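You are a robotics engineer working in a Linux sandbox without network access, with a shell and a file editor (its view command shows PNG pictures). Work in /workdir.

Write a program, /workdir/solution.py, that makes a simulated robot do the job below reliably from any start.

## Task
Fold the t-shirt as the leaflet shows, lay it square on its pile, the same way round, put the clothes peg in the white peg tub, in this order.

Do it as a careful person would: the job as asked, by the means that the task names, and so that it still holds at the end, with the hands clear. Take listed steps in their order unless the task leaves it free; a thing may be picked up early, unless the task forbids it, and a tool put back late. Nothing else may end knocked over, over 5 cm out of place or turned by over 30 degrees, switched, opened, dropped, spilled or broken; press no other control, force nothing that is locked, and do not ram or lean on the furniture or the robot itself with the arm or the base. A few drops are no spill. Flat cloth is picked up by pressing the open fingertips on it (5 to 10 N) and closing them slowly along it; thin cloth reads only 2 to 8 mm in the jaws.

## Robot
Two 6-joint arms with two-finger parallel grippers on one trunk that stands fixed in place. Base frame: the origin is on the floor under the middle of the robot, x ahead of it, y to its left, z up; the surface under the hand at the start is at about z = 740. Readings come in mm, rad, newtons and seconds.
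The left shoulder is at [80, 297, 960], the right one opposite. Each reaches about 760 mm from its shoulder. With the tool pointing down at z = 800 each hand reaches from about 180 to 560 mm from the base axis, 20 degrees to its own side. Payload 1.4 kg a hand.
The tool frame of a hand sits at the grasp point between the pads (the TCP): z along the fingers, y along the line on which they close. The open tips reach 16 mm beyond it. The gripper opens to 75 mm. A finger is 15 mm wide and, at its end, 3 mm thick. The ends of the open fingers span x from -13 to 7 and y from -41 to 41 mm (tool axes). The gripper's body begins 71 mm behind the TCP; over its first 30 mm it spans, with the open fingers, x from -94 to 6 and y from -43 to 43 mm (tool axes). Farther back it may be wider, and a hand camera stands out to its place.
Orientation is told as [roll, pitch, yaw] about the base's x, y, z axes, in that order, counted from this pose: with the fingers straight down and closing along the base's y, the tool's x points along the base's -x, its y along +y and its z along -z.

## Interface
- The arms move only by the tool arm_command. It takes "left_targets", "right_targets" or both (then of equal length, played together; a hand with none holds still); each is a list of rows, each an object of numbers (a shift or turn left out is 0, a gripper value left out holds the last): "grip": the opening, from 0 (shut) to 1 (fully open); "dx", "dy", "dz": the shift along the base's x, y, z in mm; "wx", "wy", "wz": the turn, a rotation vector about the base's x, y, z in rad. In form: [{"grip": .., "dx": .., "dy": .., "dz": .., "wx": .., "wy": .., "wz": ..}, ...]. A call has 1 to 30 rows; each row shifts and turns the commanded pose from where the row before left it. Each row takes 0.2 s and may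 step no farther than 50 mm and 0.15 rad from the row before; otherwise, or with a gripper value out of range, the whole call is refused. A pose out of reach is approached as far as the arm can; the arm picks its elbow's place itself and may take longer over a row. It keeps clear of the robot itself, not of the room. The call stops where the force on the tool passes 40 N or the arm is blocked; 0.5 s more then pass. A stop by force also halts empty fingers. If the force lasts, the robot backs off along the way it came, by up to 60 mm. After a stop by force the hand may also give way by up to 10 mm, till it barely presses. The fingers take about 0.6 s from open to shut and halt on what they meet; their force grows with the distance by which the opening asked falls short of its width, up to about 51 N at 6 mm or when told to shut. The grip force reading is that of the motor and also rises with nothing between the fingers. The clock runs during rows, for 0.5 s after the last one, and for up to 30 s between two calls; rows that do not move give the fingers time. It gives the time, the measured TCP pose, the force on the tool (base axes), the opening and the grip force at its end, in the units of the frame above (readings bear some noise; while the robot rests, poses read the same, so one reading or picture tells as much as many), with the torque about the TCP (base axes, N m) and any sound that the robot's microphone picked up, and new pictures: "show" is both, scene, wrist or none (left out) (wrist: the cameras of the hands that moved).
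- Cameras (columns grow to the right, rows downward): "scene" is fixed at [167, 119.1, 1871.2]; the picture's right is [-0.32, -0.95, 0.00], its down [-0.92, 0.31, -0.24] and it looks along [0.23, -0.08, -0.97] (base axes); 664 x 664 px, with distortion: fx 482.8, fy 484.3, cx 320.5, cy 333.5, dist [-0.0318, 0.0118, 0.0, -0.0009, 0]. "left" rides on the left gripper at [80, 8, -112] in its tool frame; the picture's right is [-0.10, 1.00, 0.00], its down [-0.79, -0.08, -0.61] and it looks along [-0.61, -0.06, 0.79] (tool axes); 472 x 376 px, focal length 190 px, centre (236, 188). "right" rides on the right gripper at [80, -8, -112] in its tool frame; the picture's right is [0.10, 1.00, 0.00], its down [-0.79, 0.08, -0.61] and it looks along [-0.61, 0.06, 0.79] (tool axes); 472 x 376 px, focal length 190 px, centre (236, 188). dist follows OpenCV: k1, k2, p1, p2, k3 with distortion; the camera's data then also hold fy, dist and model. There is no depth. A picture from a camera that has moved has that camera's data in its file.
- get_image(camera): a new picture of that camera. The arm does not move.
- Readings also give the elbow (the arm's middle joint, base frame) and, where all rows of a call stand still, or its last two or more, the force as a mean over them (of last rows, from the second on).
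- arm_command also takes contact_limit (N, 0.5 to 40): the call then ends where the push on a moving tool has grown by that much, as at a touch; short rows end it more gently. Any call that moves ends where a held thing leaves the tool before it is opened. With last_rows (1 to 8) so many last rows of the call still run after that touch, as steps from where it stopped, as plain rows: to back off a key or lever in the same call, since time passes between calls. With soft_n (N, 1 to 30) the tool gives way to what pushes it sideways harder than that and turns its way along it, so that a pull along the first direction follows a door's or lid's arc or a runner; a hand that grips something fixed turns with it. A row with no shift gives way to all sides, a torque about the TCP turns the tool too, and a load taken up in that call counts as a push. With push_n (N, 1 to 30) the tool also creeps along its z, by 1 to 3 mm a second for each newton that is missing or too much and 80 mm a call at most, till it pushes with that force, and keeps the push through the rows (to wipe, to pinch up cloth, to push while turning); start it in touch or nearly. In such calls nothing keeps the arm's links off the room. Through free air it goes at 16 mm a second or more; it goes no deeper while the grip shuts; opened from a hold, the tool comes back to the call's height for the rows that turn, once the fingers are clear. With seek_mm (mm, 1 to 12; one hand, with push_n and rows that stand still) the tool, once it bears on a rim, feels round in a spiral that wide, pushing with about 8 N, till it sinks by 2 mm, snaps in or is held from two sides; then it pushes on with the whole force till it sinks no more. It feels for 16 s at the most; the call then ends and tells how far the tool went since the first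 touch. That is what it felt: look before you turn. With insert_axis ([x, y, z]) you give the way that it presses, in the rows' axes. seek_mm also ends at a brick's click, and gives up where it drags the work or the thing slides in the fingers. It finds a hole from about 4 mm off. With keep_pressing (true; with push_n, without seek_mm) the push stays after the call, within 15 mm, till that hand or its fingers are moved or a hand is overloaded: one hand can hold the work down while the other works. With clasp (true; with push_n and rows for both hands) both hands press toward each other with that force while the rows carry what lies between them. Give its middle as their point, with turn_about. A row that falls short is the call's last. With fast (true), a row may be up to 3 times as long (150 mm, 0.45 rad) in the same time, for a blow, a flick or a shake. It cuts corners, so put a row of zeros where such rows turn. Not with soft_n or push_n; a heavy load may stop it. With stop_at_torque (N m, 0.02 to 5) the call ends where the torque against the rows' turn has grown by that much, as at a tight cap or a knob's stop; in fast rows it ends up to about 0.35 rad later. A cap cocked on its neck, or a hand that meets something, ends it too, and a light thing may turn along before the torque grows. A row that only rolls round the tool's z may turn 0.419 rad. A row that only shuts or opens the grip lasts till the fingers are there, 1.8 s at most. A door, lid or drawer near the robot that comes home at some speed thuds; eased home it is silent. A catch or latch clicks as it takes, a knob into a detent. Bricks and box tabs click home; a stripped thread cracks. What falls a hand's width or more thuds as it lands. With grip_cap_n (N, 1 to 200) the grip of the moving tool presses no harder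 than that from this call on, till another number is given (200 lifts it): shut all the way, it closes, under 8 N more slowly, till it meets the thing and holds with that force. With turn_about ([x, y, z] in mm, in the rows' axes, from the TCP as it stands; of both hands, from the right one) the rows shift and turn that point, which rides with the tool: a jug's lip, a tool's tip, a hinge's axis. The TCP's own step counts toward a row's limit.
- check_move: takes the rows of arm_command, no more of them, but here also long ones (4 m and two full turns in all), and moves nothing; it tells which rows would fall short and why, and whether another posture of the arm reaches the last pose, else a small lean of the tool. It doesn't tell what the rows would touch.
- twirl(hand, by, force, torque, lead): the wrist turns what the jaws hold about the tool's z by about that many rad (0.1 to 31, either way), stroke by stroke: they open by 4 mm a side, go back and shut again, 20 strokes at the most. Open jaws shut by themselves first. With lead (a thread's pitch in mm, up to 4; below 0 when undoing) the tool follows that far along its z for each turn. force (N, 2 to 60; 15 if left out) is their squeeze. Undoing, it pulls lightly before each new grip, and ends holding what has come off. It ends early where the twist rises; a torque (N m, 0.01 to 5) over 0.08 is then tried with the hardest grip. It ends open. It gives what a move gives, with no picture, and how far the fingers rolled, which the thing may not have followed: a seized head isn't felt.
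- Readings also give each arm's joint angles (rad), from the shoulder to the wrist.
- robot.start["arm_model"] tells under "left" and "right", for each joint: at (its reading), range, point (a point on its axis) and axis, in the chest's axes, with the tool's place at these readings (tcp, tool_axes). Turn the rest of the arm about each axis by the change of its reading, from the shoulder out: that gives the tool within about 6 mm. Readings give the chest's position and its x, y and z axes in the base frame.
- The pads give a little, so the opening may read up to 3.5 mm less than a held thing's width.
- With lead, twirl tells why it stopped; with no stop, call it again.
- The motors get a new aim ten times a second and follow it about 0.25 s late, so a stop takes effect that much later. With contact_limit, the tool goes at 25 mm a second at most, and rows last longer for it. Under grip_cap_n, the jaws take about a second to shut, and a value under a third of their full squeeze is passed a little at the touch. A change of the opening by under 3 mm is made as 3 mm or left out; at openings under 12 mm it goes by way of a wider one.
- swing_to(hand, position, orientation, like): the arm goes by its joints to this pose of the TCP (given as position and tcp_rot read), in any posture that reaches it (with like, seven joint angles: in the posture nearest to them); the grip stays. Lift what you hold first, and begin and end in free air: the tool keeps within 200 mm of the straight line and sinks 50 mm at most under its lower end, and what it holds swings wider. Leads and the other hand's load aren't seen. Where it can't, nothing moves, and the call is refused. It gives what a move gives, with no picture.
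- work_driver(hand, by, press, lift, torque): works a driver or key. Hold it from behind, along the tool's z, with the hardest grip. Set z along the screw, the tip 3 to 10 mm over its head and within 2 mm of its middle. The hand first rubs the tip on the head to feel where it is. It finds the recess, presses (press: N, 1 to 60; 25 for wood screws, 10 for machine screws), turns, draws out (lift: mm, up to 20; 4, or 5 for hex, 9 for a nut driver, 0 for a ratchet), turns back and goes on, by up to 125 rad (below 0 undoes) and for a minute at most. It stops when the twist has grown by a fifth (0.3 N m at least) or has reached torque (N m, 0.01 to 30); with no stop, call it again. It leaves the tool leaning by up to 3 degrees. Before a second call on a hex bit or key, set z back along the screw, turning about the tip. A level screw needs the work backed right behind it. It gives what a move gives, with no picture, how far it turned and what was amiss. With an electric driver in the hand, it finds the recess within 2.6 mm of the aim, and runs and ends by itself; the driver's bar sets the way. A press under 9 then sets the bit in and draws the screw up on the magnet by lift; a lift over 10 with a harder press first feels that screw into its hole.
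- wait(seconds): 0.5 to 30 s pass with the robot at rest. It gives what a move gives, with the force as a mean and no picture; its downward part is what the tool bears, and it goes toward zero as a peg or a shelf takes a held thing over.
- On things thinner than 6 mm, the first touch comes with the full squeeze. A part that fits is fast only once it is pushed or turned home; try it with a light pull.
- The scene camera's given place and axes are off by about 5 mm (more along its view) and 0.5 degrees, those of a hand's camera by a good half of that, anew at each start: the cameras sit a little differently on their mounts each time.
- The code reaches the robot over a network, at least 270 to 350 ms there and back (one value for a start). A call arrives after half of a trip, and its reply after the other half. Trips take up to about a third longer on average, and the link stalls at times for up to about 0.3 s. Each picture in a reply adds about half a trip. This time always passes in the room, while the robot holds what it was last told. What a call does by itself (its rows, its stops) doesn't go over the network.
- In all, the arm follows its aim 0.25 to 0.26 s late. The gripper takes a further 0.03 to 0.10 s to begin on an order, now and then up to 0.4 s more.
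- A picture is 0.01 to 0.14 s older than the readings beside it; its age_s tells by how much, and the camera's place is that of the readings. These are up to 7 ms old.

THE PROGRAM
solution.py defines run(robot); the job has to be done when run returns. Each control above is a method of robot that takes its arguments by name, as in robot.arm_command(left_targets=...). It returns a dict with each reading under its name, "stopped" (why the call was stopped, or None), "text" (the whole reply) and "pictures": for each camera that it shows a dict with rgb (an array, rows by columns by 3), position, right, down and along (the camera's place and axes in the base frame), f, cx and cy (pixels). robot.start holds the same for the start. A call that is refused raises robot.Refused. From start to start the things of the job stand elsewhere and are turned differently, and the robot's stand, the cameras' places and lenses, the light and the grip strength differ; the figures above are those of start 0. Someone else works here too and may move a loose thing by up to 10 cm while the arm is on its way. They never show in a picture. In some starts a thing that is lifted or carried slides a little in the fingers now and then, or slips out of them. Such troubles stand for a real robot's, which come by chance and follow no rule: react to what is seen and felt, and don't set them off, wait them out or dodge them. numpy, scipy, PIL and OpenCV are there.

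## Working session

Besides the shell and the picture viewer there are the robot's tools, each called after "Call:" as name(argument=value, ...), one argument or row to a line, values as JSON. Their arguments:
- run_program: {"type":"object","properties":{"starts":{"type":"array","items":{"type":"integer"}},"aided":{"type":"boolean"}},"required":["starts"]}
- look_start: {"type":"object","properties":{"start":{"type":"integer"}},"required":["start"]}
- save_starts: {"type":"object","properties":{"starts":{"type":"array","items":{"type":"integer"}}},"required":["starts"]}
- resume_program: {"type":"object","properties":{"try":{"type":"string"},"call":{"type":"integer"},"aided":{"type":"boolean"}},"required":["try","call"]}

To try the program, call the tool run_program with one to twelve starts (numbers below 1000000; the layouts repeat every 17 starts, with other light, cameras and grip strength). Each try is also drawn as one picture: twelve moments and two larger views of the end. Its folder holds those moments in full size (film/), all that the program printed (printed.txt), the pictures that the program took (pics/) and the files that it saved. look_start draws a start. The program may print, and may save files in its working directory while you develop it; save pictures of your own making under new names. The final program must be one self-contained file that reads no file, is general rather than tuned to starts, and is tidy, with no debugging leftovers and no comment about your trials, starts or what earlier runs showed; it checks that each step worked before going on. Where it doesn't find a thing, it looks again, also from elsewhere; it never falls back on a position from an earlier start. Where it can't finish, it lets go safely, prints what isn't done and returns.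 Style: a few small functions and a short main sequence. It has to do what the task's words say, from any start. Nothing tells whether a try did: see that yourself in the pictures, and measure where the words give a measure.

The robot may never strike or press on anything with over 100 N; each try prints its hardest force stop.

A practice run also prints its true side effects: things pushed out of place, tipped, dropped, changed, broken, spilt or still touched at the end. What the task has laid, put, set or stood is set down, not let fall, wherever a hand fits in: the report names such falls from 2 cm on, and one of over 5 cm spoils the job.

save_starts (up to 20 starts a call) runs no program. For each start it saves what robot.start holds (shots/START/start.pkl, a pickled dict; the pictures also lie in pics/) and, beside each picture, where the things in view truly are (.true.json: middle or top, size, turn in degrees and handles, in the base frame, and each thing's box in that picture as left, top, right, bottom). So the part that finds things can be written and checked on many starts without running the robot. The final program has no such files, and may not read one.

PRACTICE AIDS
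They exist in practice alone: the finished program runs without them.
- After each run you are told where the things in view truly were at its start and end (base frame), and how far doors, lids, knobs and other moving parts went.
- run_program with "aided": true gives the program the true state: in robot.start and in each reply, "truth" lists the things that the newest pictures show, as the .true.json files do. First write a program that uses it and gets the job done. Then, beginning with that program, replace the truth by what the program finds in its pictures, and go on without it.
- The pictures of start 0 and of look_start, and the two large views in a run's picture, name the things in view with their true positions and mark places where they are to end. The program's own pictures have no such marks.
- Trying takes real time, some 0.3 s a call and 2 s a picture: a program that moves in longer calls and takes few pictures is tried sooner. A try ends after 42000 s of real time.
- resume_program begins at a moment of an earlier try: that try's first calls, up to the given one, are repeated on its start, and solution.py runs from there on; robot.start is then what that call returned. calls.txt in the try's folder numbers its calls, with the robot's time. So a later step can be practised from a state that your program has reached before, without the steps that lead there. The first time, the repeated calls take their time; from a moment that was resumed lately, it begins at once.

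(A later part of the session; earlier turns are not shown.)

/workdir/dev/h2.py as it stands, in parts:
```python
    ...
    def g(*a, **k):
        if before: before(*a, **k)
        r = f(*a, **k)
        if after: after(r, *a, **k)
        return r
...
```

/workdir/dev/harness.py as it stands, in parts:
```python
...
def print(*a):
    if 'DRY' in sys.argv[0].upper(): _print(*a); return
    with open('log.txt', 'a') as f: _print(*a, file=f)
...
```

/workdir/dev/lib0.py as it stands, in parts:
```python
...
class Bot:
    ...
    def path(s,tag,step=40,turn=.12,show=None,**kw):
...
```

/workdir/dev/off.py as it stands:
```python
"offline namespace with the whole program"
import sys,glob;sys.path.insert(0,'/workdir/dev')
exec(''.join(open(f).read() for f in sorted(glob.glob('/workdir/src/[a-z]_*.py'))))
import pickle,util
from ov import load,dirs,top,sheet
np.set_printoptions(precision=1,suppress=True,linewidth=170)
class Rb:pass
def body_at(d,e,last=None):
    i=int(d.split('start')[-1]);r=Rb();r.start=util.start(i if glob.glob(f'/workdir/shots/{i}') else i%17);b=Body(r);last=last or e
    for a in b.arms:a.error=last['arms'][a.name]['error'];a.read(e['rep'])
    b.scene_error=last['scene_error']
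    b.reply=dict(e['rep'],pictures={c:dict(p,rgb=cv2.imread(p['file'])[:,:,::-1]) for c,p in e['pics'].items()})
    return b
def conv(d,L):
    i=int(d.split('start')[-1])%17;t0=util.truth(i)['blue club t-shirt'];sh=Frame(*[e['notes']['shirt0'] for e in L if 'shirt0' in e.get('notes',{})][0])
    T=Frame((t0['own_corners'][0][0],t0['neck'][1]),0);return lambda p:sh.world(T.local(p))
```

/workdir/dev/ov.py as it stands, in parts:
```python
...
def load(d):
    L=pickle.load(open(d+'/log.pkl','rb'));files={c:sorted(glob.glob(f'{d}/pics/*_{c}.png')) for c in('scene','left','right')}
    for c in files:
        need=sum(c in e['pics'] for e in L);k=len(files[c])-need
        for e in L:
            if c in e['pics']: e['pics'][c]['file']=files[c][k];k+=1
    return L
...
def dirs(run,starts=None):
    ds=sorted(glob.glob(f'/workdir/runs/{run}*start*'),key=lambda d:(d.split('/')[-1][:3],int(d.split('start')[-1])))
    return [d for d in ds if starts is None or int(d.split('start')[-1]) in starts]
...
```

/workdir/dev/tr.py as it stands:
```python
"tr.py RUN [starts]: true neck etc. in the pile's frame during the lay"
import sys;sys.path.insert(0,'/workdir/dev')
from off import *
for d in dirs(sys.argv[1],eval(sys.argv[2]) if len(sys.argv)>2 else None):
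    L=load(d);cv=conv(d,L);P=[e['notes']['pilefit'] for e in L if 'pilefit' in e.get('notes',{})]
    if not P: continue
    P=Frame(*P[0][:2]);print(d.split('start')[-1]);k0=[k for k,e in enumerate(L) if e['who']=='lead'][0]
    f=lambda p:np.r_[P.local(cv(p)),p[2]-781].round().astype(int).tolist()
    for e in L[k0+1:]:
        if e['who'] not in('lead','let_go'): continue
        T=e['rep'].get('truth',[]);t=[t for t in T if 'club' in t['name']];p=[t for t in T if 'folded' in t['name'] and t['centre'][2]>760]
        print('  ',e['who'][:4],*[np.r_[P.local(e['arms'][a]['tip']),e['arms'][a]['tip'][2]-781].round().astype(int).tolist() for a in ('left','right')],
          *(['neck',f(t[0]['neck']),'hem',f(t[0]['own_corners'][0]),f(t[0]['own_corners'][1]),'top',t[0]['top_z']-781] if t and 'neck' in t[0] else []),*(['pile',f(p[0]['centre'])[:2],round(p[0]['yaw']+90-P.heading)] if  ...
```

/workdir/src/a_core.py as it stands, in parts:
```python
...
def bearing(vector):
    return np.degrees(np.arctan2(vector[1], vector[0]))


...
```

View /workdir/runs/019_start30/film.png

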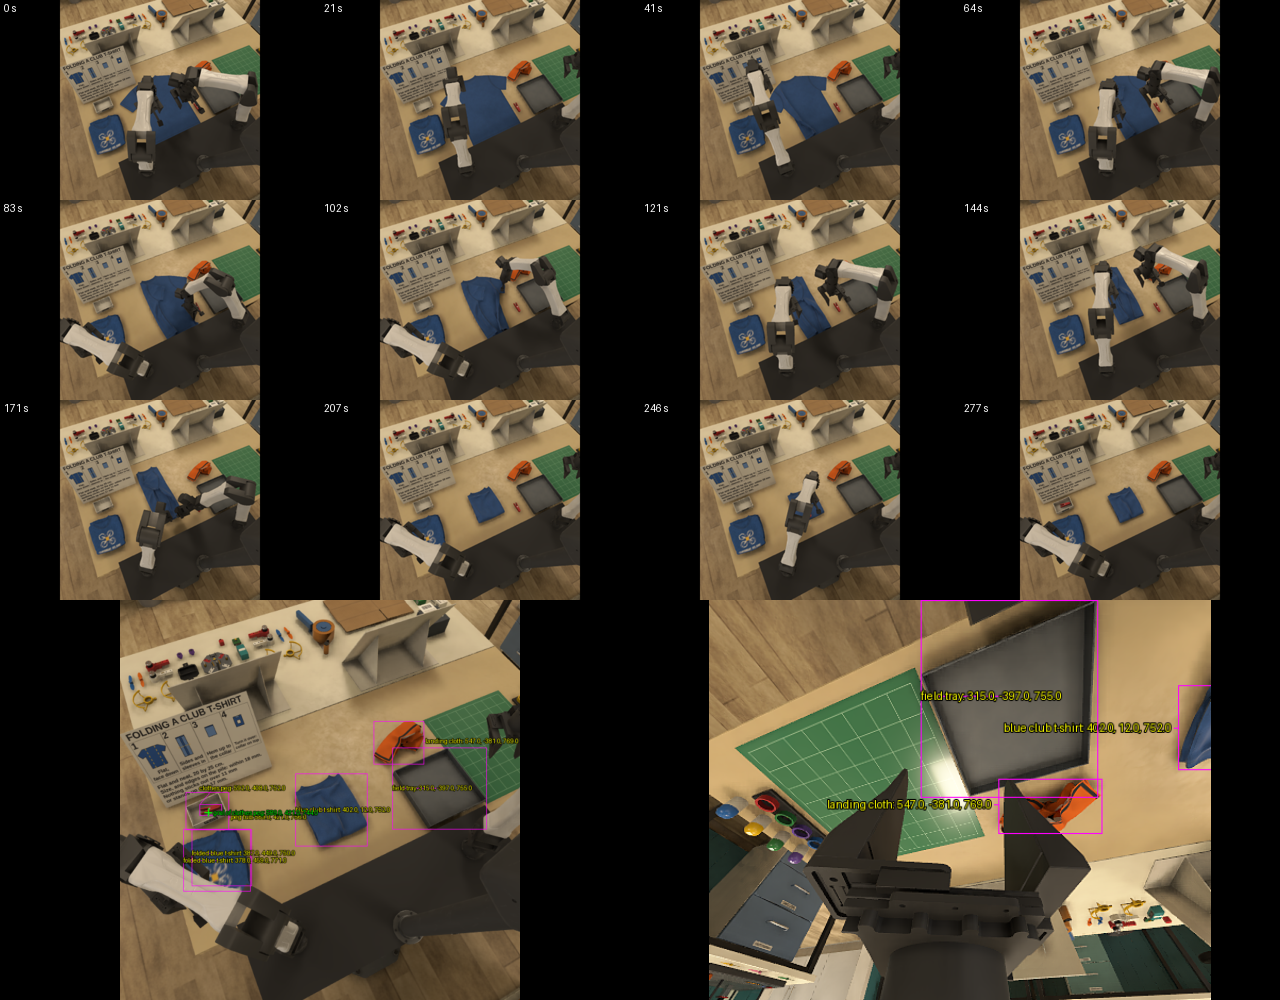

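View /workdir/runs/019_start22/film.png

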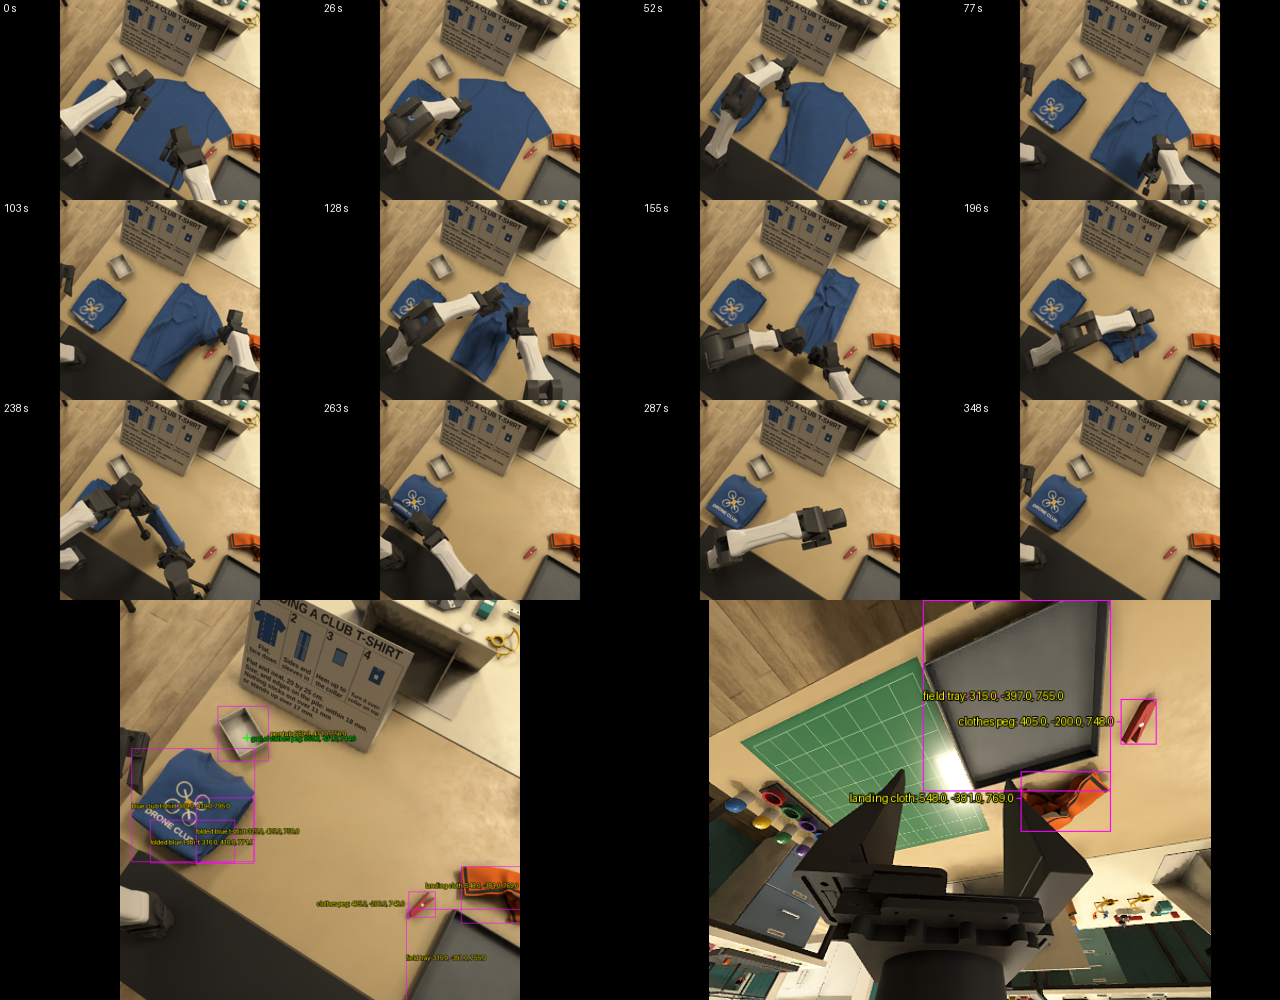

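```bash
cd /workdir; python - <<'EOF'
import sys,pickle,glob;sys.path.insert(0,'/workdir/dev')
import numpy as np
for s in (20,18,36):
    L=pickle.load(open(f'runs/019_start{s}/log.pkl','rb'))
    print(s,'wall',round((L[-1]['T']-L[0]['T'])/60),'min')
    e=[e for e in L if 'tag' in e.get('notes',{})][0]
    for t in e['rep']['truth']:
        if 'shirt' in t['name']: print('  ',{k:v for k,v in t.items() if k not in('box',)})
EOF
sed -i "s/e\['who'\]=='lead'/e['who']=='carry'/; s/('lead','let_go')/('carry','let_go')/" dev/tr.py; python dev/tr.py 019 "[18,20,26,31,32]" | cut -c1-150; grep -n "!!" runs/019_start18/log.txt | cut -c1-200
```

```text
20 wall 102 min
   {'name': 'blue club t-shirt', 'centre': [363.0, 495.0, 798.0], 'corners': [[464.0, 593.0, 789.0], [259.0, 601.0, 796.0], [251.0, 405.0, 800.0], [470.0, 386.0, 791.0]], 'top_z': 824.0, 'own_corners': [[439.0, 569.0, 785.0], [438.0, 422.0, 788.0], [435.0, 494.0, 806.0], [412.0, 464.0, 787.0]], 'lies_open': 0.27, 'neck': [483.0, 499.0, 784.0]}
18 wall 96 min
   {'name': 'blue club t-shirt', 'centre': [348.0, 318.0, 794.0], 'corners': [[422.0, 470.0, 783.0], [230.0, 403.0, 789.0], [246.0, 204.0, 795.0], [472.0, 227.0, 779.0]], 'top_z': 818.0, 'own_corners': [[436.0, 456.0, 792.0], [424.0, 271.0, 801.0], [410.0, 345.0, 805.0], [400.0, 288.0, 797.0]], 'lies_open': 0.31, 'neck': [471.0, 329.0, 783.0]}
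   {'name': 'folded blue t-shirt', 'centre': [363.0, 326.0, 771.0], 'size': [215.0, 244.0, 21.0], 'yaw': -76.0, 'tilt': 0, 'foot_top_z': [761.0, 781.0]}
   {'name': 'folded blue t-shirt', 'centre': [377.0, 328.0, 750.0], 'size': [215.0, 244.0, 21.0], 'yaw': -79.0, 'tilt': 0, 'foot_top_z': [738.0, 762.0]}
36 wall 99 min
   {'name': 'blue club t-shirt', 'centre': [322.0, 378.0, 795.0], 'corners': [[241.0, 497.0, 799.0], [209.0, 291.0, 803.0], [418.0, 262.0, 785.0], [453.0, 461.0, 785.0]], 'top_z': 819.0, 'own_corners': [[413.0, 419.0, 792.0], [395.0, 291.0, 785.0], [381.0, 413.0, 812.0], [361.0, 327.0, 793.0]], 'lies_open': 0.29, 'neck': [444.0, 365.0, 779.0]}
   {'name': 'folded blue t-shirt', 'centre': [322.0, 381.0, 771.0], 'size': [215.0, 244.0, 21.0], 'yaw': -100.0, 'tilt': 0, 'foot_top_z': [761.0, 781.0]}
   {'name': 'folded blue t-shirt', 'centre': [331.0, 365.0, 750.0], 'size': [215.0, 244.0, 21.0], 'yaw': -102.0, 'tilt': 0, 'foot_top_z': [738.0, 762.0]}
102:    !! stopped in row 3 (right hand): the force on the tool passed its limit at 40 N (the readings are from after the stop); the commanded pose is now the measured one
236:    !! left hand out of reach, approached as far as the arm can: row 10 (row 10: the arm is stretched; short by 15.0 mm and 0.14 rad)Traceback (most recent call last):
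  File "/workdir/dev/tr.py", line 5, in <module>
    L=load(d);cv=conv(d,L);P=[e['notes']['pilefit'] for e in L if 'pilefit' in e.get('notes',{})]
  File "/workdir/dev/ov.py", line 12, in load
    if c in e['pics']: e['pics'][c]['file']=files[c][k];k+=1
                                            ~~~~~~~~^^^
IndexError: list index out of range
```

View /workdir/runs/019_start18/film.png

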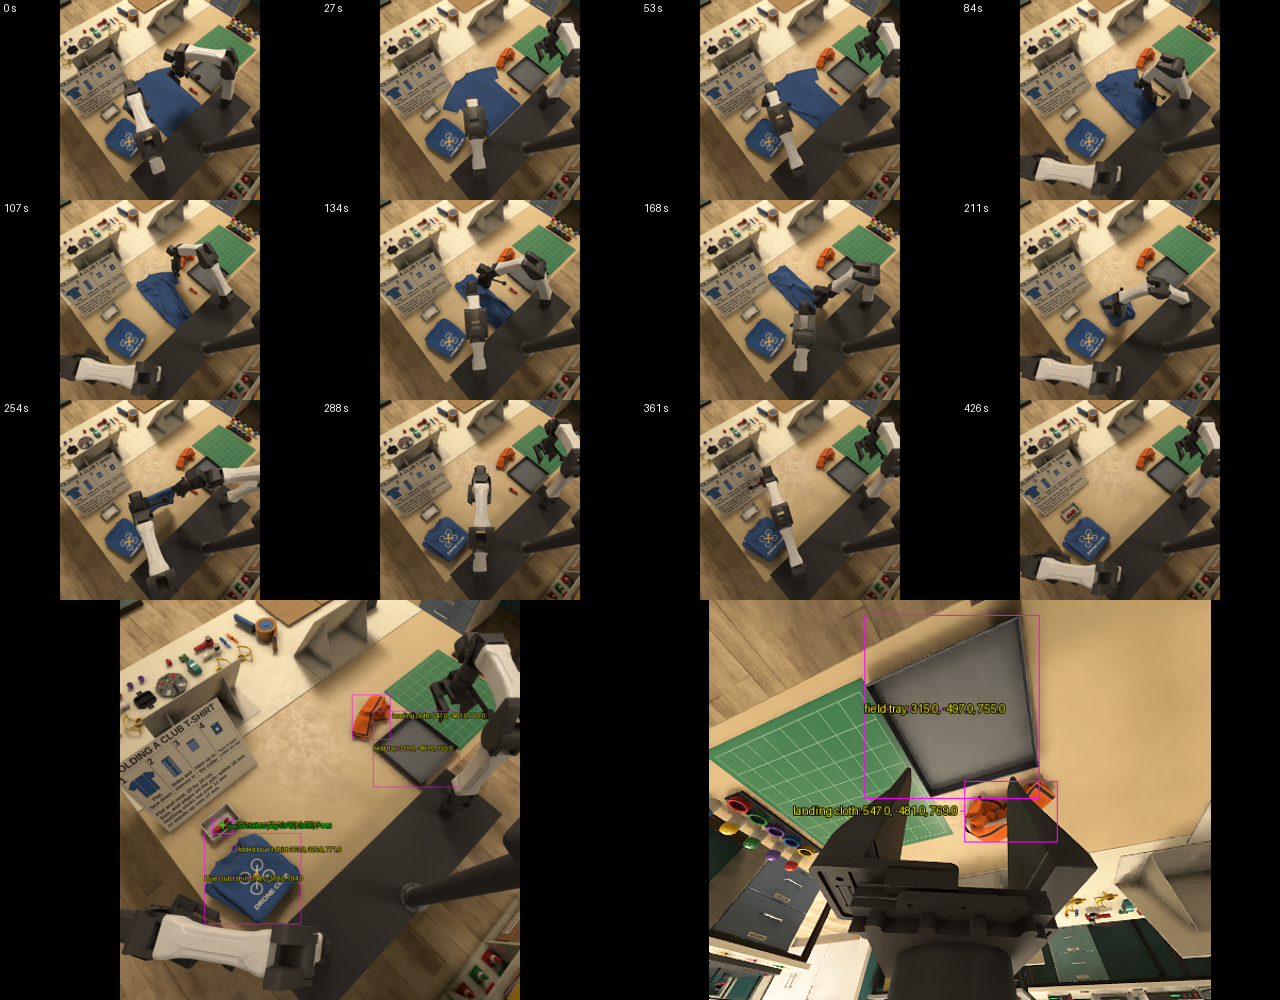

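```bash
cd /workdir; sed -i "s/if c in e\['pics'\]: e\['pics'\]\[c\]\['file'\]=files\[c\]\[k\];k+=1/if c in e['pics']: e['pics'][c]['file']=files[c][k] if k<len(files[c]) else None;k+=1/" dev/ov.py; cat dev/ov.py | head -30;  python dev/tr.py 019 "[18,20,26,31,32]" | cut -c1-150
```

```text
"ov.py RUN step cols scale [starts]: top-down scene views in the shirt frame, for each start of a round; step = index among scene pictures of parked arms"
import sys,glob,pickle,cv2,numpy as np
sys.path.insert(0,'/workdir/src');sys.path.insert(0,'/workdir/dev')
from a_core import *
import util
class Rb:pass
def load(d):
    L=pickle.load(open(d+'/log.pkl','rb'));files={c:sorted(glob.glob(f'{d}/pics/*_{c}.png')) for c in('scene','left','right')}
    for c in files:
        need=sum(c in e['pics'] for e in L);k=len(files[c])-need
        for e in L:
            if c in e['pics']: e['pics'][c]['file']=files[c][k] if k<len(files[c]) else None;k+=1
    return L
def body_at(d,e,last=None):
    i=int(d.split('start')[-1]);r=Rb();r.start=util.start(i if glob.glob(f'/workdir/shots/{i}') else i%17);b=Body(r);last=last or e
    for a in b.arms:a.error=last['arms'][a.name]['error'];a.read(e['rep'])
    b.scene_error=last['scene_error']
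    b.reply=dict(e['rep'],pictures={c:dict(p,rgb=cv2.imread(p['file'])[:,:,::-1]) for c,p in e['pics'].items()})
    return b
def top(view,fr,us,vs,s,z=746,raw=None):
    g=grid(np.arange(us[1],us[0],-1/s),np.arange(vs[1],vs[0],-1/s),z);g[...,:2]=fr.world(g[...,:2])
    im=view.sample(view.rgb if raw is None else raw,g)[:,:,::-1]
    return np.clip((np.clip(im,0,255)/255)**.8*290,0,255).astype('u1').copy()
def sheet(ims,cols):
    while len(ims)%cols: ims.append(ims[0]*0)
    cv2.imwrite('/workdir/v/a.png',np.vstack([np.hstack(ims[i:i+cols]) for i in range(0,len(ims),cols)]))
def dirs(run,starts=None):
    ds=sorted(glob.glob(f'/workdir/runs/{run}*start*'),key=lambda d:(d.split('/')[-1][:3],int(d.split('start')[-1])))
    return [d for d in ds if starts is None or int(d.split('start')[-1]) in starts]
if __name__=='__main__':Traceback (most recent call last):
  File "/workdir/dev/tr.py", line 5, in <module>
    L=load(d);cv=conv(d,L);P=[e['notes']['pilefit'] for e in L if 'pilefit' in e.get('notes',{})]
  File "/workdir/dev/ov.py", line 12, in load
    if c in e['pics']: e['pics'][c]['file']=files[c][k] if k<len(files[c]) else None;k+=1
                                            ~~~~~~~~^^^
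IndexError: list index out of range
```

```bash
cd /workdir; sed -i "s/if k<len(files\[c\]) else None/if 0<=k<len(files[c]) else None/" dev/ov.py; python dev/tr.py 019 | cut -c1-125 | awk '{print}' | grep -v "^   let" 
```

```text
18
   carr [102, 85, 238] [102, -90, 230] neck [119, 17, 7] hem [94, 103, 21] [100, -52, 23] top 256.0 pile [0, -4] 1
   carr [-65, 90, 43] [-45, -85, 43] neck [133, 8, -26] hem [119, 111, -16] [88, -53, 16] top 63.0 pile [0, -4] 1
   carr [-79, 90, 25] [-71, -86, 37] neck [128, -5, -10] hem [111, 113, -4] [67, -61, 19] top 47.0 pile [0, -4] 1
   carr [-85, 90, 13] [-78, -79, 31] neck [126, -5, -8] hem [110, 113, -2] [63, -61, 20] top 42.0 pile [0, -4] 1
20
   carr [76, 63, 251] [66, -105, 230] neck [107, -17, 27] hem [78, 66, 31] [81, -63, 28] top 265.0 pile [-5, 0] 1
   carr [-62, 84, 57] [-54, -90, 49] neck [118, 6, -6] hem [69, 70, 5] [83, -72, 5] top 71.0 pile [-5, 0] 1
   carr [-84, 86, 32] [-80, -86, 29] neck [112, 4, 4] hem [59, 74, 4] [67, -71, 7] top 51.0 pile [-5, 0] 1
   carr [-94, 85, 20] [-92, -86, 20] neck [106, 2, 5] hem [57, 74, 4] [62, -72, 8] top 44.0 pile [-5, 0] 1
22
   carr [107, 85, 244] [102, -86, 246] neck [134, -5, 26] hem [108, 70, 32] [110, -55, 46] top 265.0 pile [1, -1] 0
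   carr [-59, 87, 51] [-51, -86, 56] neck [132, -8, -18] hem [90, 75, 11] [109, -55, 7] top 77.0 pile [1, -1] 0
   carr [105, 90, 242] [104, -82, 234] neck [136, 13, 17] hem [109, 82, 32] [109, -53, 32] top 261.0 pile [1, -1] 0
   carr [104, 88, 245] [104, -84, 230] neck [134, 22, 16] hem [109, 89, 34] [109, -46, 28] top 264.0 pile [1, -1] 0
   carr [-57, 87, 53] [-50, -88, 52] neck [131, 1, -25] hem [91, 77, 7] [101, -57, 2] top 73.0 pile [1, -1] 0
   carr [-78, 87, 30] [-67, -87, 28] neck [129, 3, -11] hem [77, 77, 9] [97, -60, 5] top 52.0 pile [1, -1] 0
   carr [-85, 88, 18] [-76, -85, 21] neck [127, 4, -8] hem [76, 77, 9] [96, -59, 7] top 44.0 pile [1, -1] 0
23
   carr [93, 79, 240] [87, -90, 223] neck [122, 11, 25] hem [98, 89, 20] [104, -50, 23] top 262.0 pile [-2, 5] 0
   carr [-56, 84, 52] [-49, -88, 47] neck [126, -3, -11] hem [92, 81, 15] [104, -70, 5] top 73.0 pile [-2, 5] 0
   carr [-77, 88, 29] [-66, -84, 47] neck [117, -2, 1] hem [77, 80, 22] [93, -70, 7] top 69.0 pile [-2, 5] 0
   carr [-83, 87, 17] [-73, -85, 27] neck [115, -2, 1] hem [76, 80, 23] [91, -71, 7] top 49.0 pile [-2, 5] 0
24
   carr [102, 88, 230] [107, -84, 236] neck [119, 6, 17] hem [98, 55, 25] [99, -55, 24] top 256.0 pile [2, -2] 0
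   carr [-53, 86, 50] [-50, -87, 48] neck [131, -6, -16] hem [96, 49, 5] [100, -75, 5] top 77.0 pile [2, -2] 0
   carr [-77, 86, 30] [-66, -85, 31] neck [125, -2, -4] hem [85, 54, 5] [91, -75, 6] top 55.0 pile [2, -2] 0
   carr [-85, 85, 14] [-72, -85, 15] neck [123, 0, -1] hem [83, 56, 6] [90, -74, 7] top 39.0 pile [2, -2] 0
26
   carr [108, 85, 228] [108, -86, 248] neck [128, -31, 18] hem [104, 80, 15] [100, -55, 45] top 259.0 pile [-1, -4] 0
   carr [-52, 86, 51] [-47, -85, 57] neck [131, -21, -30] hem [112, 88, -1] [102, -52, 7] top 80.0 pile [-1, -4] 0
   carr [108, 87, 231] [107, -85, 228] neck [142, 3, 5] hem [120, 97, 21] [109, -49, 20] top 249.0 pile [-1, -4] 0
   carr [104, 86, 237] [107, -86, 233] neck [133, 5, 10] hem [121, 98, 27] [100, -43, 27] top 256.0 pile [-1, -4] 0
   carr [-56, 85, 53] [-44, -87, 53] neck [134, -2, -30] hem [102, 97, -3] [86, -59, 18] top 76.0 pile [-1, -4] 0
   carr [-87, 85, 28] [-74, -87, 26] neck [127, -9, -7] hem [90, 102, 0] [58, -63, 21] top 48.0 pile [-1, -4] 0
   carr [-99, 86, 15] [-88, -83, 23] neck [119, -11, 1] hem [84, 99, 2] [47, -63, 21] top 45.0 pile [-1, -4] 0
28
   carr [107, 90, 237] [107, -87, 233] neck [128, 3, 22] hem [109, 74, 12] [119, -95, 17] top 256.0 pile [-2, -2] 2
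   carr [-52, 89, 52] [-49, -90, 55] neck [131, -3, -24] hem [111, 98, -6] [122, -110, -15] top 71.0 pile [-2, -2] 1
   carr [-79, 88, 27] [-72, -89, 35] neck [123, -5, -6] hem [100, 95, 5] [104, -113, -8] top 52.0 pile [-2, -2] 1
   carr [-86, 90, 18] [-80, -85, 23] neck [121, -5, -3] hem [98, 94, 6] [103, -113, -6] top 42.0 pile [-2, -2] 1
29
   carr [106, 83, 233] [107, -85, 239] neck [129, 6, 22] hem [105, 77, 19] [95, -54, 25] top 258.0 pile [3, -5] 0
   carr [-54, 83, 51] [-47, -85, 46] neck [135, 9, -14] hem [103, 80, 3] [87, -72, 3] top 76.0 pile [3, -5] 0
   carr [-76, 84, 27] [-69, -84, 34] neck [123, 2, -1] hem [91, 79, 2] [77, -74, 10] top 55.0 pile [3, -5] 0
   carr [-82, 84, 16] [-77, -82, 21] neck [120, 1, 1] hem [90, 78, 3] [77, -74, 11] top 43.0 pile [3, -5] 0
31
   carr [92, 67, 248] [88, -79, 239] neck [121, -1, 32] hem [103, 38, 44] [98, -39, 43] top 271.0 pile [-3, 0] 0
   carr [-59, 75, 53] [-47, -82, 54] neck [125, -12, -13] hem [99, 37, 3] [102, -44, 8] top 74.0 pile [-3, 0] 0
   carr [-78, 77, 29] [-67, -80, 36] neck [119, -17, -1] hem [94, 39, 5] [90, -52, 8] top 62.0 pile [-3, 0] 0
   carr [-85, 80, 17] [-74, -77, 22] neck [117, -18, 0] hem [93, 39, 5] [88, -53, 8] top 50.0 pile [-3, 0] 0
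32
   carr [106, 83, 241] [105, -81, 241] neck [133, -11, 14] hem [110, 76, 28] [107, -68, 35] top 259.0 pile [1, 1] 1
   carr [-61, 81, 55] [-50, -81, 64] neck [131, -18, -28] hem [83, 62, 16] [99, -92, 4] top 84.0 pile [1, 1] 1
   carr [104, 84, 242] [102, -79, 233] neck [134, 4, 10] hem [109, 82, 30] [110, -85, 24] top 259.0 pile [1, 1] 1
   carr [103, 83, 248] [103, -78, 226] neck [130, 23, 11] hem [113, 94, 36] [113, -72, 16] top 264.0 pile [1, 1] 1
   carr [-64, 84, 56] [-53, -81, 59] neck [133, -14, -30] hem [93, 70, 10] [103, -99, 0] top 79.0 pile [1, 1] 1
   carr [107, 86, 252] [104, -80, 237] neck [135, 14, 19] hem [120, 89, 38] [118, -96, 31] top 268.0 pile [1, 1] 1
   carr [105, 85, 255] [105, -80, 225] neck [130, 32, 17] hem [116, 100, 41] [123, -80, 18] top 271.0 pile [1, 1] 1
   carr [-66, 86, 58] [-49, -81, 54] neck [133, 0, -32] hem [123, 87, -1] [84, -115, -14] top 74.0 pile [1, 1] 1
   carr [-84, 83, 27] [-75, -83, 25] neck [131, -16, -15] hem [112, 78, 4] [66, -118, -22] top 47.0 pile [1, 1] 1
   carr [-90, 84, 18] [-82, -80, 22] neck [130, -18, -12] hem [110, 76, 5] [61, -119, -23] top 43.0 pile [1, 1] 1
36
   carr [110, 89, 238] [105, -88, 239] neck [134, 4, 16] hem [117, 56, 19] [110, -58, 42] top 255.0 pile [0, 0] 0
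   carr [-56, 88, 52] [-50, -88, 53] neck [133, 5, -14] hem [95, 52, 9] [94, -74, 3] top 75.0 pile [0, 0] 0
   carr [-78, 87, 29] [-72, -90, 32] neck [125, 5, -2] hem [84, 53, 11] [89, -76, 4] top 53.0 pile [0, 0] 0
   carr [-86, 89, 19] [-81, -86, 21] neck [122, 5, 0] hem [82, 53, 11] [88, -76, 4] top 43.0 pile [0, 0] 0
```

```bash
cd /workdir; python dev/tr.py 019 | cut -c1-125 | grep -B1 "^   let" | grep -v "^--"; grep -h "carry\|let_go\|pinch" runs/019_start18/log.txt | tail -22 | cut -c1-150
```

```text
   carr [-85, 90, 13] [-78, -79, 31] neck [126, -5, -8] hem [110, 113, -2] [63, -61, 20] top 42.0 pile [0, -4] 1
   let_ [-137, 91, 92] [-144, -87, 87] neck [106, -26, 2] hem [101, 105, 11] [47, -72, 20] top 37.0 pile [0, -4] 1
   carr [-94, 85, 20] [-92, -86, 20] neck [106, 2, 5] hem [57, 74, 4] [62, -72, 8] top 44.0 pile [-5, 0] 1
   let_ [-150, 102, 88] [-142, -87, 98] neck [103, 8, 3] hem [56, 76, 4] [62, -71, 7] top 43.0 pile [-6, 0] 1
   carr [-85, 88, 18] [-76, -85, 21] neck [127, 4, -8] hem [76, 77, 9] [96, -59, 7] top 44.0 pile [1, -1] 0
   let_ [-108, 102, 92] [-87, -87, 94] neck [127, 3, -9] hem [78, 77, 9] [96, -60, 6] top 34.0 pile [1, -1] 0
   carr [-83, 87, 17] [-73, -85, 27] neck [115, -2, 1] hem [76, 80, 23] [91, -71, 7] top 49.0 pile [-2, 5] 0
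   let_ [-97, 106, 90] [-91, -92, 85] neck [116, -2, 1] hem [78, 80, 21] [91, -71, 7] top 40.0 pile [-2, 5] 0
   carr [-85, 85, 14] [-72, -85, 15] neck [123, 0, -1] hem [83, 56, 6] [90, -74, 7] top 39.0 pile [2, -2] 0
   let_ [-123, 96, 91] [-121, -82, 96] neck [123, -3, -2] hem [84, 55, 5] [90, -75, 7] top 39.0 pile [2, -2] 0
   carr [-99, 86, 15] [-88, -83, 23] neck [119, -11, 1] hem [84, 99, 2] [47, -63, 21] top 45.0 pile [-1, -4] 0
   let_ [-138, 95, 96] [-152, -78, 92] neck [111, -15, 2] hem [84, 97, 2] [43, -65, 23] top 39.0 pile [-1, -4] 0
   carr [-86, 90, 18] [-80, -85, 23] neck [121, -5, -3] hem [98, 94, 6] [103, -113, -6] top 42.0 pile [-2, -2] 1
   let_ [-129, 102, 94] [-133, -92, 88] neck [118, -10, 0] hem [95, 95, 7] [102, -115, -6] top 37.0 pile [-2, -2] 2
   carr [-82, 84, 16] [-77, -82, 21] neck [120, 1, 1] hem [90, 78, 3] [77, -74, 11] top 43.0 pile [3, -5] 0
   let_ [-126, 89, 94] [-131, -82, 93] neck [117, -4, 2] hem [90, 78, 2] [77, -78, 7] top 39.0 pile [2, -5] 0
   carr [-85, 80, 17] [-74, -77, 22] neck [117, -18, 0] hem [93, 39, 5] [88, -53, 8] top 50.0 pile [-3, 0] 0
   let_ [-102, 97, 95] [-121, -79, 95] neck [116, -21, 0] hem [94, 37, 5] [86, -55, 8] top 36.0 pile [-3, 0] 0
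   carr [-90, 84, 18] [-82, -80, 22] neck [130, -18, -12] hem [110, 76, 5] [61, -119, -23] top 43.0 pile [1, 1] 1
   let_ [-124, 104, 91] [-87, -73, 118] neck [129, -17, -12] hem [110, 77, 5] [62, -119, -24] top 37.0 pile [1, 1] 1
   carr [-86, 89, 19] [-81, -86, 21] neck [122, 5, 0] hem [82, 53, 11] [88, -76, 4] top 43.0 pile [0, 0] 0
   let_ [-87, 90, 17] [-82, -85, 20] neck [122, 6, 1] hem [82, 53, 11] [88, -76, 4] top 41.0 pile [0, 0] 0
   let_ [-100, 87, 73] [-87, -90, 68] neck [122, 6, -2] hem [82, 53, 11] [87, -76, 4] top 38.0 pile [-1, 0] 0
 58 pinch     t=167.5 T=21687 l tip [300.8 -11.7 739.2] miss [-7.  -3.9 -3.1] F [-7.1, 3.2, 8.0] w 3.5 14.6 
 58 pinch     t=167.5 T=21687 r tip [ 293.3 -149.6  744. ] miss [-12.6  -0.8   1.6] F [-8.3, -1.7, 19.8] w 4.1 11.7 
 59 pinch_end t=169.0 T=21758 l tip [301.4 -12.  751.3] miss [-6.5 -4.2 -1. ] F [-1.8, -0.3, -4.8] w 3.5 15.2 
 59 pinch_end t=169.0 T=21758 r tip [ 299.2 -152.9  750.2] miss [-6.7 -4.  -2.1] F [0.0, 1.3, -4.2] w 4.1 11.9 
 62 let_go    t=179.5 T=22174 l tip [570.2   4.4 825.5] miss [  5.4   3.2 -18.5] F [8.6, -3.5, -0.8] w 29.6 0.0 
 62 let_go    t=179.5 T=22174 r tip [ 614.4 -147.1  859.6] miss [49.7  6.6 15.6] F [-7.0, -2.0, -1.5] w 29.6 0.1 
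 86 pinch     t=249.5 T=23328 l tip [483.6  63.5 746.2] miss [10.  -4.2  0.2] F [7.4, -1.1, 7.6] w 6.4 20.0 
 86 pinch     t=249.5 T=23328 r tip [445.6 -98.  748.8] miss [12.6 -2.2  2.8] F [6.3, -0.4, 4.9] w 7.8 27.3 
 87 pinch_end t=250.9 T=23421 l tip [479.2  62.9 750.4] miss [ 5.6 -4.8 -5.6] F [2.9, -1.0, -2.1] w 6.4 19.4 
 87 pinch_end t=250.9 T=23421 r tip [439.4 -98.8 753.6] miss [ 6.4 -3.  -2.4] F [-0.1, 0.0, -3.6] w 7.5 25.8 
 88 carry     t=254.4 T=23571 l tip [ 378.4   94.2 1019.8] miss [-4.  -0.3 -4.4] F [3.9, -0.7, 3.0] w 4.9 53.8 
 88 carry     t=254.4 T=23571 r tip [ 337.7  -80.3 1019.8] miss [-2.1 -3.5 -4.5] F [1.5, -0.8, -4.3] w 7.5 25.1 
 89 carry     t=258.5 T=23740 l tip [ 437.3  430.  1018.8] miss [ -4.6  -4.1 -16.9] F [-5.3, -5.6, -4.2] w 4.6 53.8 
 89 carry     t=258.5 T=23740 r tip [ 478.1  259.8 1011.4] miss [-4.5 -2.6 -1.8] F [-7.4, -11.0, -4.1] w 7.2 25.2 
 90 carry     t=263.5 T=23973 l tip [274.2 396.1 824.5] miss [  0.3   1.5 -10.2] F [1.9, -2.5, 2.6] w 4.3 54.0 
 90 carry     t=263.5 T=23973 r tip [333.6 230.4 824.5] miss [ 6.4  4.6 -7.4] F [7.7, 12.4, -0.4] w 7.2 24.8 
 91 carry     t=265.9 T=24089 l tip [260.8 393.6 806.4] miss [ 4.   3.  -2.6] F [0.5, -1.0, 4.0] w 4.3 54.0 
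 91 carry     t=265.9 T=24089 r tip [308.5 224.1 818.3] miss [9.2 4.8 9.3] F [8.4, 11.3, -0.4] w 7.2 25.0 
 92 carry     t=268.1 T=24193 l tip [254.5 391.8 794. ] miss [ 7.3  3.5 -1. ] F [2.5, -1.6, 4.1] w 4.3 54.0 
 92 carry     t=268.1 T=24193 r tip [300.2 229.3 812.2] miss [10.6 12.3 17.2] F [6.8, 7.7, 2.8] w 7.5 25.6 
 93 let_go    t=271.6 T=24379 l tip [204.1 381.3 873.4] miss [-1.2  2.8 -1.6] F [0.9, -1.0, -2.0] w 26.4 0.0 
 93 let_go    t=271.6 T=24379 r tip [238.  206.1 868.2] miss [-9.8 -1.1 -6.8] F [-0.1, -1.4, -2.7] w 26.4 0.0 
```

```bash
cd /workdir; python - <<'EOF'
import sys;sys.path.insert(0,'/workdir/dev')
from off import *
for d in dirs('019',[22,23,32,36,20,31])+dirs('018',[22,23,32,40,27]):
    L=load(d);K=[k for k,e in enumerate(L) if e['who'] in('carry','lead')];print(d[-11:])
    for e in L[K[-1]:K[-1]+3]:
        if e['who'] not in('carry','lead','let_go'): continue
        a=e['arms']['right'];z=a['axes'][:,2];g=a['goal']
        print('  ',e['who'][:4],e['ok'],'tip',a['tip'].round(),'goal',g[0].round(),'head %.0f tilt %.0f'%(bearing(z),np.degrees(np.arccos(-z[2]))),'q',np.round(a['q'],2).tolist(),'elbow',np.round(e['rep']['right_elbow']),'F',e['rep']['right_contact_force'],[l[:170] for l in e['rep']['text'].split('\n') if 'reach' in l or 'stopped' in l])
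EOF
```

```text
019_start20
   carr True tip [282. 412. 801.] goal [277. 410. 795.] head 74 tilt 73 q [1.25, 1.39, 0.76, -0.27, 1.51, 0.13] elbow [ 149.  -35. 1009.] F [1.9, 5.0, 1.7] []
   let_ True tip [232. 413. 879.] goal [234. 412. 875.] head 76 tilt 73 q [1.32, 1.16, 0.89, -0.16, 1.55, 0.17] elbow [ 125.  -46. 1066.] F [-0.6, -1.9, -2.9] []
019_start22
   carr True tip [225. 343. 802.] goal [222. 340. 795.] head 92 tilt 50 q [1.23, 1.19, 0.83, 0.35, 1.32, -0.08] elbow [ 149.  -50. 1058.] F [0.5, 0.6, 3.5] []
   let_ True tip [214. 342. 875.] goal [213. 340. 875.] head 93 tilt 50 q [1.24, 1.13, 0.65, 0.6, 1.31, -0.06] elbow [ 144.  -55. 1072.] F [0.2, -0.8, -2.2] []
019_start23
   carr True tip [235. 406. 808.] goal [233. 402. 795.] head 84 tilt 66 q [1.27, 1.32, 0.73, -0.04, 1.37, -0.02] elbow [ 141.  -36. 1025.] F [-1.1, -0.4, 2.8] []
   let_ True tip [218. 398. 866.] goal [213. 401. 875.] head 85 tilt 63 q [1.3, 1.18, 0.74, 0.12, 1.38, -0.0] elbow [ 132.  -46. 1060.] F [1.2, -0.3, -2.3] []
019_start31
   carr True tip [260. 369. 803.] goal [259. 364. 795.] head 92 tilt 59 q [1.21, 1.24, 0.8, 0.02, 1.2, -0.14] elbow [ 156.  -48. 1046.] F [0.7, 3.1, 3.5] []
   let_ True tip [213. 359. 876.] goal [216. 358. 875.] head 92 tilt 57 q [1.28, 1.03, 0.89, 0.16, 1.27, -0.09] elbow [ 131.  -64. 1095.] F [0.9, 0.5, -3.0] []
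019_start32
   carr True tip [224. 332. 803.] goal [222. 329. 795.] head 94 tilt 45 q [1.25, 1.2, 0.74, 0.43, 1.21, -0.12] elbow [ 143.  -47. 1056.] F [-5.0, -13.1, 0.9] []
   let_ True tip [221. 340. 899.] goal [214. 330. 875.] head 93 tilt 48 q [1.26, 1.18, 0.41, 0.72, 1.22, -0.1] elbow [ 140.  -48. 1060.] F [-0.9, -9.3, 0.7] []
019_start36
   carr True tip [226. 308. 802.] goal [222. 305. 795.] head 96 tilt 41 q [1.27, 1.13, 0.83, 0.45, 1.29, -0.14] elbow [ 137.  -53. 1072.] F [1.7, -0.9, 4.3] []
   let_ False tip [226. 309. 801.] goal [226. 309. 801.] head 95 tilt 41 q [1.27, 1.13, 0.84, 0.44, 1.29, -0.14] elbow [ 137.  -52. 1071.] F [3.2, 1.8, 3.9] ["right hand out of reach, approached as far as the arm can: row 1 (row 1: the arm would meet the robot's body; short by 5.0 mm and 0.017 rad)"]
   let_ True tip [220. 305. 849.] goal [226. 309. 881.] head 98 tilt 40 q [1.27, 1.11, 0.68, 0.64, 1.28, -0.14] elbow [ 135.  -54. 1077.] F [-1.3, -4.9, -0.9] []
018_start22
   lead True tip [220. 339. 804.] goal [217. 334. 795.] head 93 tilt 49 q [1.23, 1.2, 0.79, 0.42, 1.31, -0.1] elbow [ 148.  -49. 1056.] F [0.1, 1.9, 4.3] []
   let_ True tip [207. 333. 841.] goal [204. 335. 875.] head 95 tilt 45 q [1.25, 1.2, 0.6, 0.67, 1.32, -0.07] elbow [ 144.  -47. 1055.] F [-2.1, -4.1, -2.7] []
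018_start23
   lead True tip [224. 402. 815.] goal [223. 396. 795.] head 85 tilt 67 q [1.28, 1.26, 0.84, -0.11, 1.37, -0.02] elbow [ 137.  -39. 1040.] F [-1.3, 0.0, 3.0] []
   let_ True tip [218. 397. 871.] goal [210. 395. 875.] head 84 tilt 65 q [1.3, 1.15, 0.82, 0.04, 1.39, 0.0] elbow [ 131.  -49. 1068.] F [0.9, -1.1, -2.9] []
018_start27
   lead True tip [240. 307. 805.] goal [237. 303. 795.] head 99 tilt 43 q [1.23, 1.2, 0.71, 0.55, 1.26, -0.24] elbow [ 149.  -49. 1056.] F [-5.5, -13.8, 2.4] []
   let_ True tip [224. 296. 841.] goal [219. 302. 875.] head 100 tilt 39 q [1.25, 1.17, 0.6, 0.75, 1.28, -0.22] elbow [ 142.  -50. 1063.] F [1.3, 0.8, -1.6] []
018_start32
   lead True tip [224. 332. 806.] goal [223. 322. 795.] head 95 tilt 45 q [1.25, 1.19, 0.74, 0.44, 1.2, -0.13] elbow [ 143.  -48. 1057.] F [1.6, 2.6, 4.6] []
   let_ False tip [219. 328. 800.] goal [219. 328. 800.] head 96 tilt 44 q [1.26, 1.19, 0.76, 0.44, 1.19, -0.12] elbow [ 142.  -48. 1059.] F [-3.5, -8.6, -0.9] ["stopped in row 4 (right hand): the arm was blocked (arm near the robot's body); the commanded pose is now the measured one"]
018_start40
   lead True tip [226. 401. 807.] goal [225. 396. 795.] head 84 tilt 66 q [1.28, 1.3, 0.81, -0.11, 1.38, -0.02] elbow [ 138.  -37. 1031.] F [-3.6, -9.5, 4.1] []
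   let_ True tip [220. 397. 887.] goal [212. 396. 875.] head 84 tilt 66 q [1.29, 1.14, 0.78, 0.08, 1.38, 0.0] elbow [ 132.  -50. 1069.] F [0.9, -1.0, -2.4] []
```

```bash
cd /workdir; grep -A90 "on pile" runs/019_start18/log.txt | grep -v "spot white" | sed 's/np.float64//; s/np.int64//; s/array//g; s/ T=[0-9]*//; s/ F \[.*\] w/ w/' | cut -c1-120 | head -75; grep -c "see clothes None" runs/01[89]*/log.txt | grep -v ":0"
```

```text
   on pile laid middle [-19.9   5. ] corners [  92.  125. -110.  107. -143.  -90.   82. -122.] top 818.0 neck [105.5 -23
 98 travel    t=291.7 l tip [414.2 396.4 984.8] miss [-5.8  6.4 -5.2] w 75.1 0.0 
   see peg tub (([504., 176.]), (51)) true (([592.9, 281.8]), -90.0)
 99 travel    t=294.4 l tip [384.  207.9 962.6] miss [ 0.4 -1.7 -2.4] w 75.1 0.1 
   see peg tub (([691.,  88.]), (76)) true (([592.9, 281.8]), -90.0)
100 travel    t=297.4 l tip [247.4 470.3 995.9] miss [-2.6  0.3 -4.1] w 75.1 0.2 
101 travel    t=300.1 r tip [ 336.2 -250.8  989.3] miss [-3.8  9.2 -0.7] w 75.1 0.0 
   see clothes (([ 278.6, -296.1]), (-169.9)) true (([ 284.5, -296.9]), 9.0)
   white_around False
102 travel    t=302.8 r tip [ 272.7 -298.4  853. ] miss [-5.9 -2.3 -2. ] w 49.3 0.2 
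   see clothes (([ 280.2, -295.8]), (-170.7)) true (([ 284.5, -296.9]), 9.0)
103 pick_peg  t=305.1 r tip [ 274.3 -296.   788.7] miss [-5.9 -0.2 -1.3] w 49.3 0.2 
   see clothes (([ 280.5, -294.7]), (-171.1)) true (([ 284.5, -296.9]), 9.0)
104 pick_peg  t=306.9 r tip [ 281.  -296.3  759.8] miss [ 0.4 -1.7 -1.2] w 49.3 0.1 
105 pick_peg  t=308.7 r tip [ 279.3 -294.6  744.8] miss [-1.3  0.  -0.2] w 49.3 0.0 
106 pick_peg  t=310.3 r tip [ 284.3 -295.1  745.3] miss [ 3.8 -0.5  0.3] w 25.2 0.1 
107 pick_peg  t=311.8 r tip [ 291.8 -295.   797.5] miss [11.2 -0.3  2.5] w 18.0 21.0 
108 travel    t=314.9 r tip [341.7  22.1 843.8] miss [1.7 2.1 2.8] w 18.0 21.0 
109 hover     t=317.5 r tip [338.6  19.5 790.8] miss [-1.4 -0.5  4.8] w 17.7 26.4 
110 hover     t=319.2 r tip [337.6  20.4 771. ] miss [-2.4  0.4 -2. ] w 17.7 26.6 
111 hover     t=320.9 r tip [342.6  23.8 767.9] miss [2.6 3.8 2.9] w 17.7 26.5 
112 hover     t=322.6 r tip [340.1  19.5 759. ] miss [ 0.1 -0.5 -0. ] w 17.7 26.9 
113 set_down  t=324.4 r tip [340.4  19.9 751. ] miss [ 0.4 -0.1  6. ] w 17.7 26.4 
114 set_down  t=327.0 r tip [344.6  21.8 852.8] miss [ 4.6  1.8 -2.2] w 31.9 0.0 
115 travel    t=331.4 r tip [ 253.5 -469.2 1001.2] miss [3.5 0.8 1.2] w 74.5 0.0 
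116 travel    t=334.7 l tip [251.1 108.3 982.8] miss [-4.1 -0.9 -7.2] w 75.1 0.1 
   see clothes None true (([334.8,  19.9]), -1.0)
117 travel    t=337.8 l tip [248.2 469.4 992.8] miss [-1.8 -0.6 -7.2] w 75.1 0.1 
118 travel    t=340.5 r tip [ 339.3 -254.9  989.7] miss [-0.7  5.1 -0.3] w 74.5 0.0 
   see clothes (([330. ,  20.3]), (178.0)) true (([334.8,  19.9]), -1.0)
   white_around False
119 travel    t=343.1 r tip [ 251.3 -472.8 1003.4] miss [ 1.3 -2.8  3.4] w 74.5 0.1 
120 travel    t=347.2 l tip [328.6  22.7 847.1] miss [-1.4  2.4 -7.9] w 49.3 0.0 
   see clothes (([331.6,  20.3]), (-178.1)) true (([334.8,  19.9]), -1.0)
121 pick_peg  t=349.5 l tip [332.2  17.  782.8] miss [ 0.7 -3.3 -7.2] w 49.3 0.1 
   see clothes (([331.6,  20.4]), (-178.9)) true (([334.8,  19.9]), -1.0)
122 pick_peg  t=351.4 l tip [332.5  14.8 759.1] miss [ 1.  -5.6 -1.9] w 49.3 0.1 
123 pick_peg  t=353.1 l tip [333.6  17.1 744.9] miss [ 2.  -3.3 -0.1] w 49.3 0.1 
124 pick_peg  t=354.8 l tip [330.7  20.7 743.2] miss [-0.9  0.3 -1.8] w 29.6 0.1 
125 pick_peg  t=356.3 l tip [333.2  18.9 789.2] miss [ 1.6 -1.5 -5.8] w 17.1 26.7 
126 travel    t=361.1 l tip [688.1  86.2 842. ] miss [-2.9 -1.8  4. ] w 17.1 24.9 
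   tub_below True
127 travel    t=362.7 l tip [690.6  85.6 844.2] miss [-0.4 -2.4  0.2] w 17.1 25.6 
128 hover     t=364.8 l tip [699.9  85.1 809.4] miss [ 8.9 -2.9 20.4] w 17.1 25.3 
129 hover     t=366.4 l tip [696.1  85.4 783.5] miss [ 5.1 -2.6  7.5] w 17.1 25.4 
130 hover     t=368.2 l tip [695.3  84.6 778.4] miss [ 4.3 -3.4 10.4] w 17.1 25.5 
131 hover     t=369.9 l tip [693.1  87.  765.6] miss [ 2.1 -1.   3.6] w 17.1 24.9 
132 set_down  t=371.6 l tip [692.2  87.6 754.1] miss [ 1.2 -0.4  6.1] w 17.1 25.5 
133 set_down  t=374.4 l tip [692.7  88.7 853.7] miss [ 1.7  0.7 -4.3] w 31.0 0.0 
134 travel    t=378.6 l tip [566.  136.4 965.4] miss [ -8.    8.1 -24.6] w 75.1 0.0 
   see clothes (([683.1,  87.4]), (92.3)) true (([683. ,  84.4]), -91.0)
   white_around False
   tub_below False
135 travel    t=382.4 l tip [664.  103.9 916. ] miss [0. 0. 0.] w 68.1 0.0 NOT OK
    !! left hand out of reach, approached as far as the arm can: row 10 (row 10: the arm is stretched; short by 15.0 mm 
   see clothes (([680.5,  85.1]), (92.9)) true (([683. ,  84.4]), -91.0)
136 pick_peg  t=385.8 l tip [673.7  88.  782.4] miss [-6.8  2.9 -7.6] w 48.4 0.0 
   see clothes (([688.8,  79. ]), (86.4)) true (([683. ,  84.4]), -91.0)
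137 pick_peg  t=388.0 l tip [684.7  82.2 761.8] miss [-4.1  3.3  0.8] w 48.4 0.1 
138 pick_peg  t=389.8 l tip [690.5  78.  759.5] miss [ 1.7 -1.  14.5] w 48.4 0.1 
139 pick_peg  t=391.7 l tip [692.1  76.4 751.9] miss [ 3.3 -2.6  6.9] w 23.8 0.0 
140 pick_peg  t=393.4 l tip [687.   78.2 784.3] miss [ -1.8  -0.7 -10.7] w 18.0 26.9 
141 travel    t=395.7 l tip [683.8  87.4 821.1] miss [ -7.2  -0.6 -16.9] w 17.7 25.9 
   tub_below False
142 travel    t=400.6 l tip [422.3 395.2 991.3] miss [2.3 5.2 1.3] w 17.7 25.6 
   see peg tub (([506., 177.]), (53)) true (([592.9, 281.8]), -90.0)
143 travel    t=403.4 l tip [389.5 204.2 953.5] miss [  4.   -6.  -11.5] w 17.7 26.2 
   see peg tub (([590., 283.]), (90)) true (([592.9, 281.8]), -90.0)
144 travel    t=407.6 l tip [588.8 273.7 842.1] miss [-1.2 -9.3  4.1] w 17.7 25.1 
   tub_below True
145 travel    t=409.0 l tip [594.5 286.1 845.5] miss [4.5 3.1 1.5] w 17.7 25.6 
146 hover     t=411.1 l tip [595.7 286.  796.4] miss [5.7 3.  7.4] w 17.7 25.6 
147 hover     t=412.9 l tip [588.6 285.  777.5] miss [-1.4  2.   1.5] w 17.7 25.6 
148 hover     t=414.6 l tip [590.9 283.8 769.1] miss [0.9 0.8 1.1] w 17.7 25.4 
149 set_down  t=416.5 l tip [589.1 282.9 751.1] miss [-0.9 -0.1  3.1] w 17.7 25.9 
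runs/018_start22/log.txt:1
runs/018_start40/log.txt:1
runs/019_start18/log.txt:1
runs/019_start22/log.txt:8
runs/019_start29/log.txt:1
runs/019_start36/log.txt:1
```

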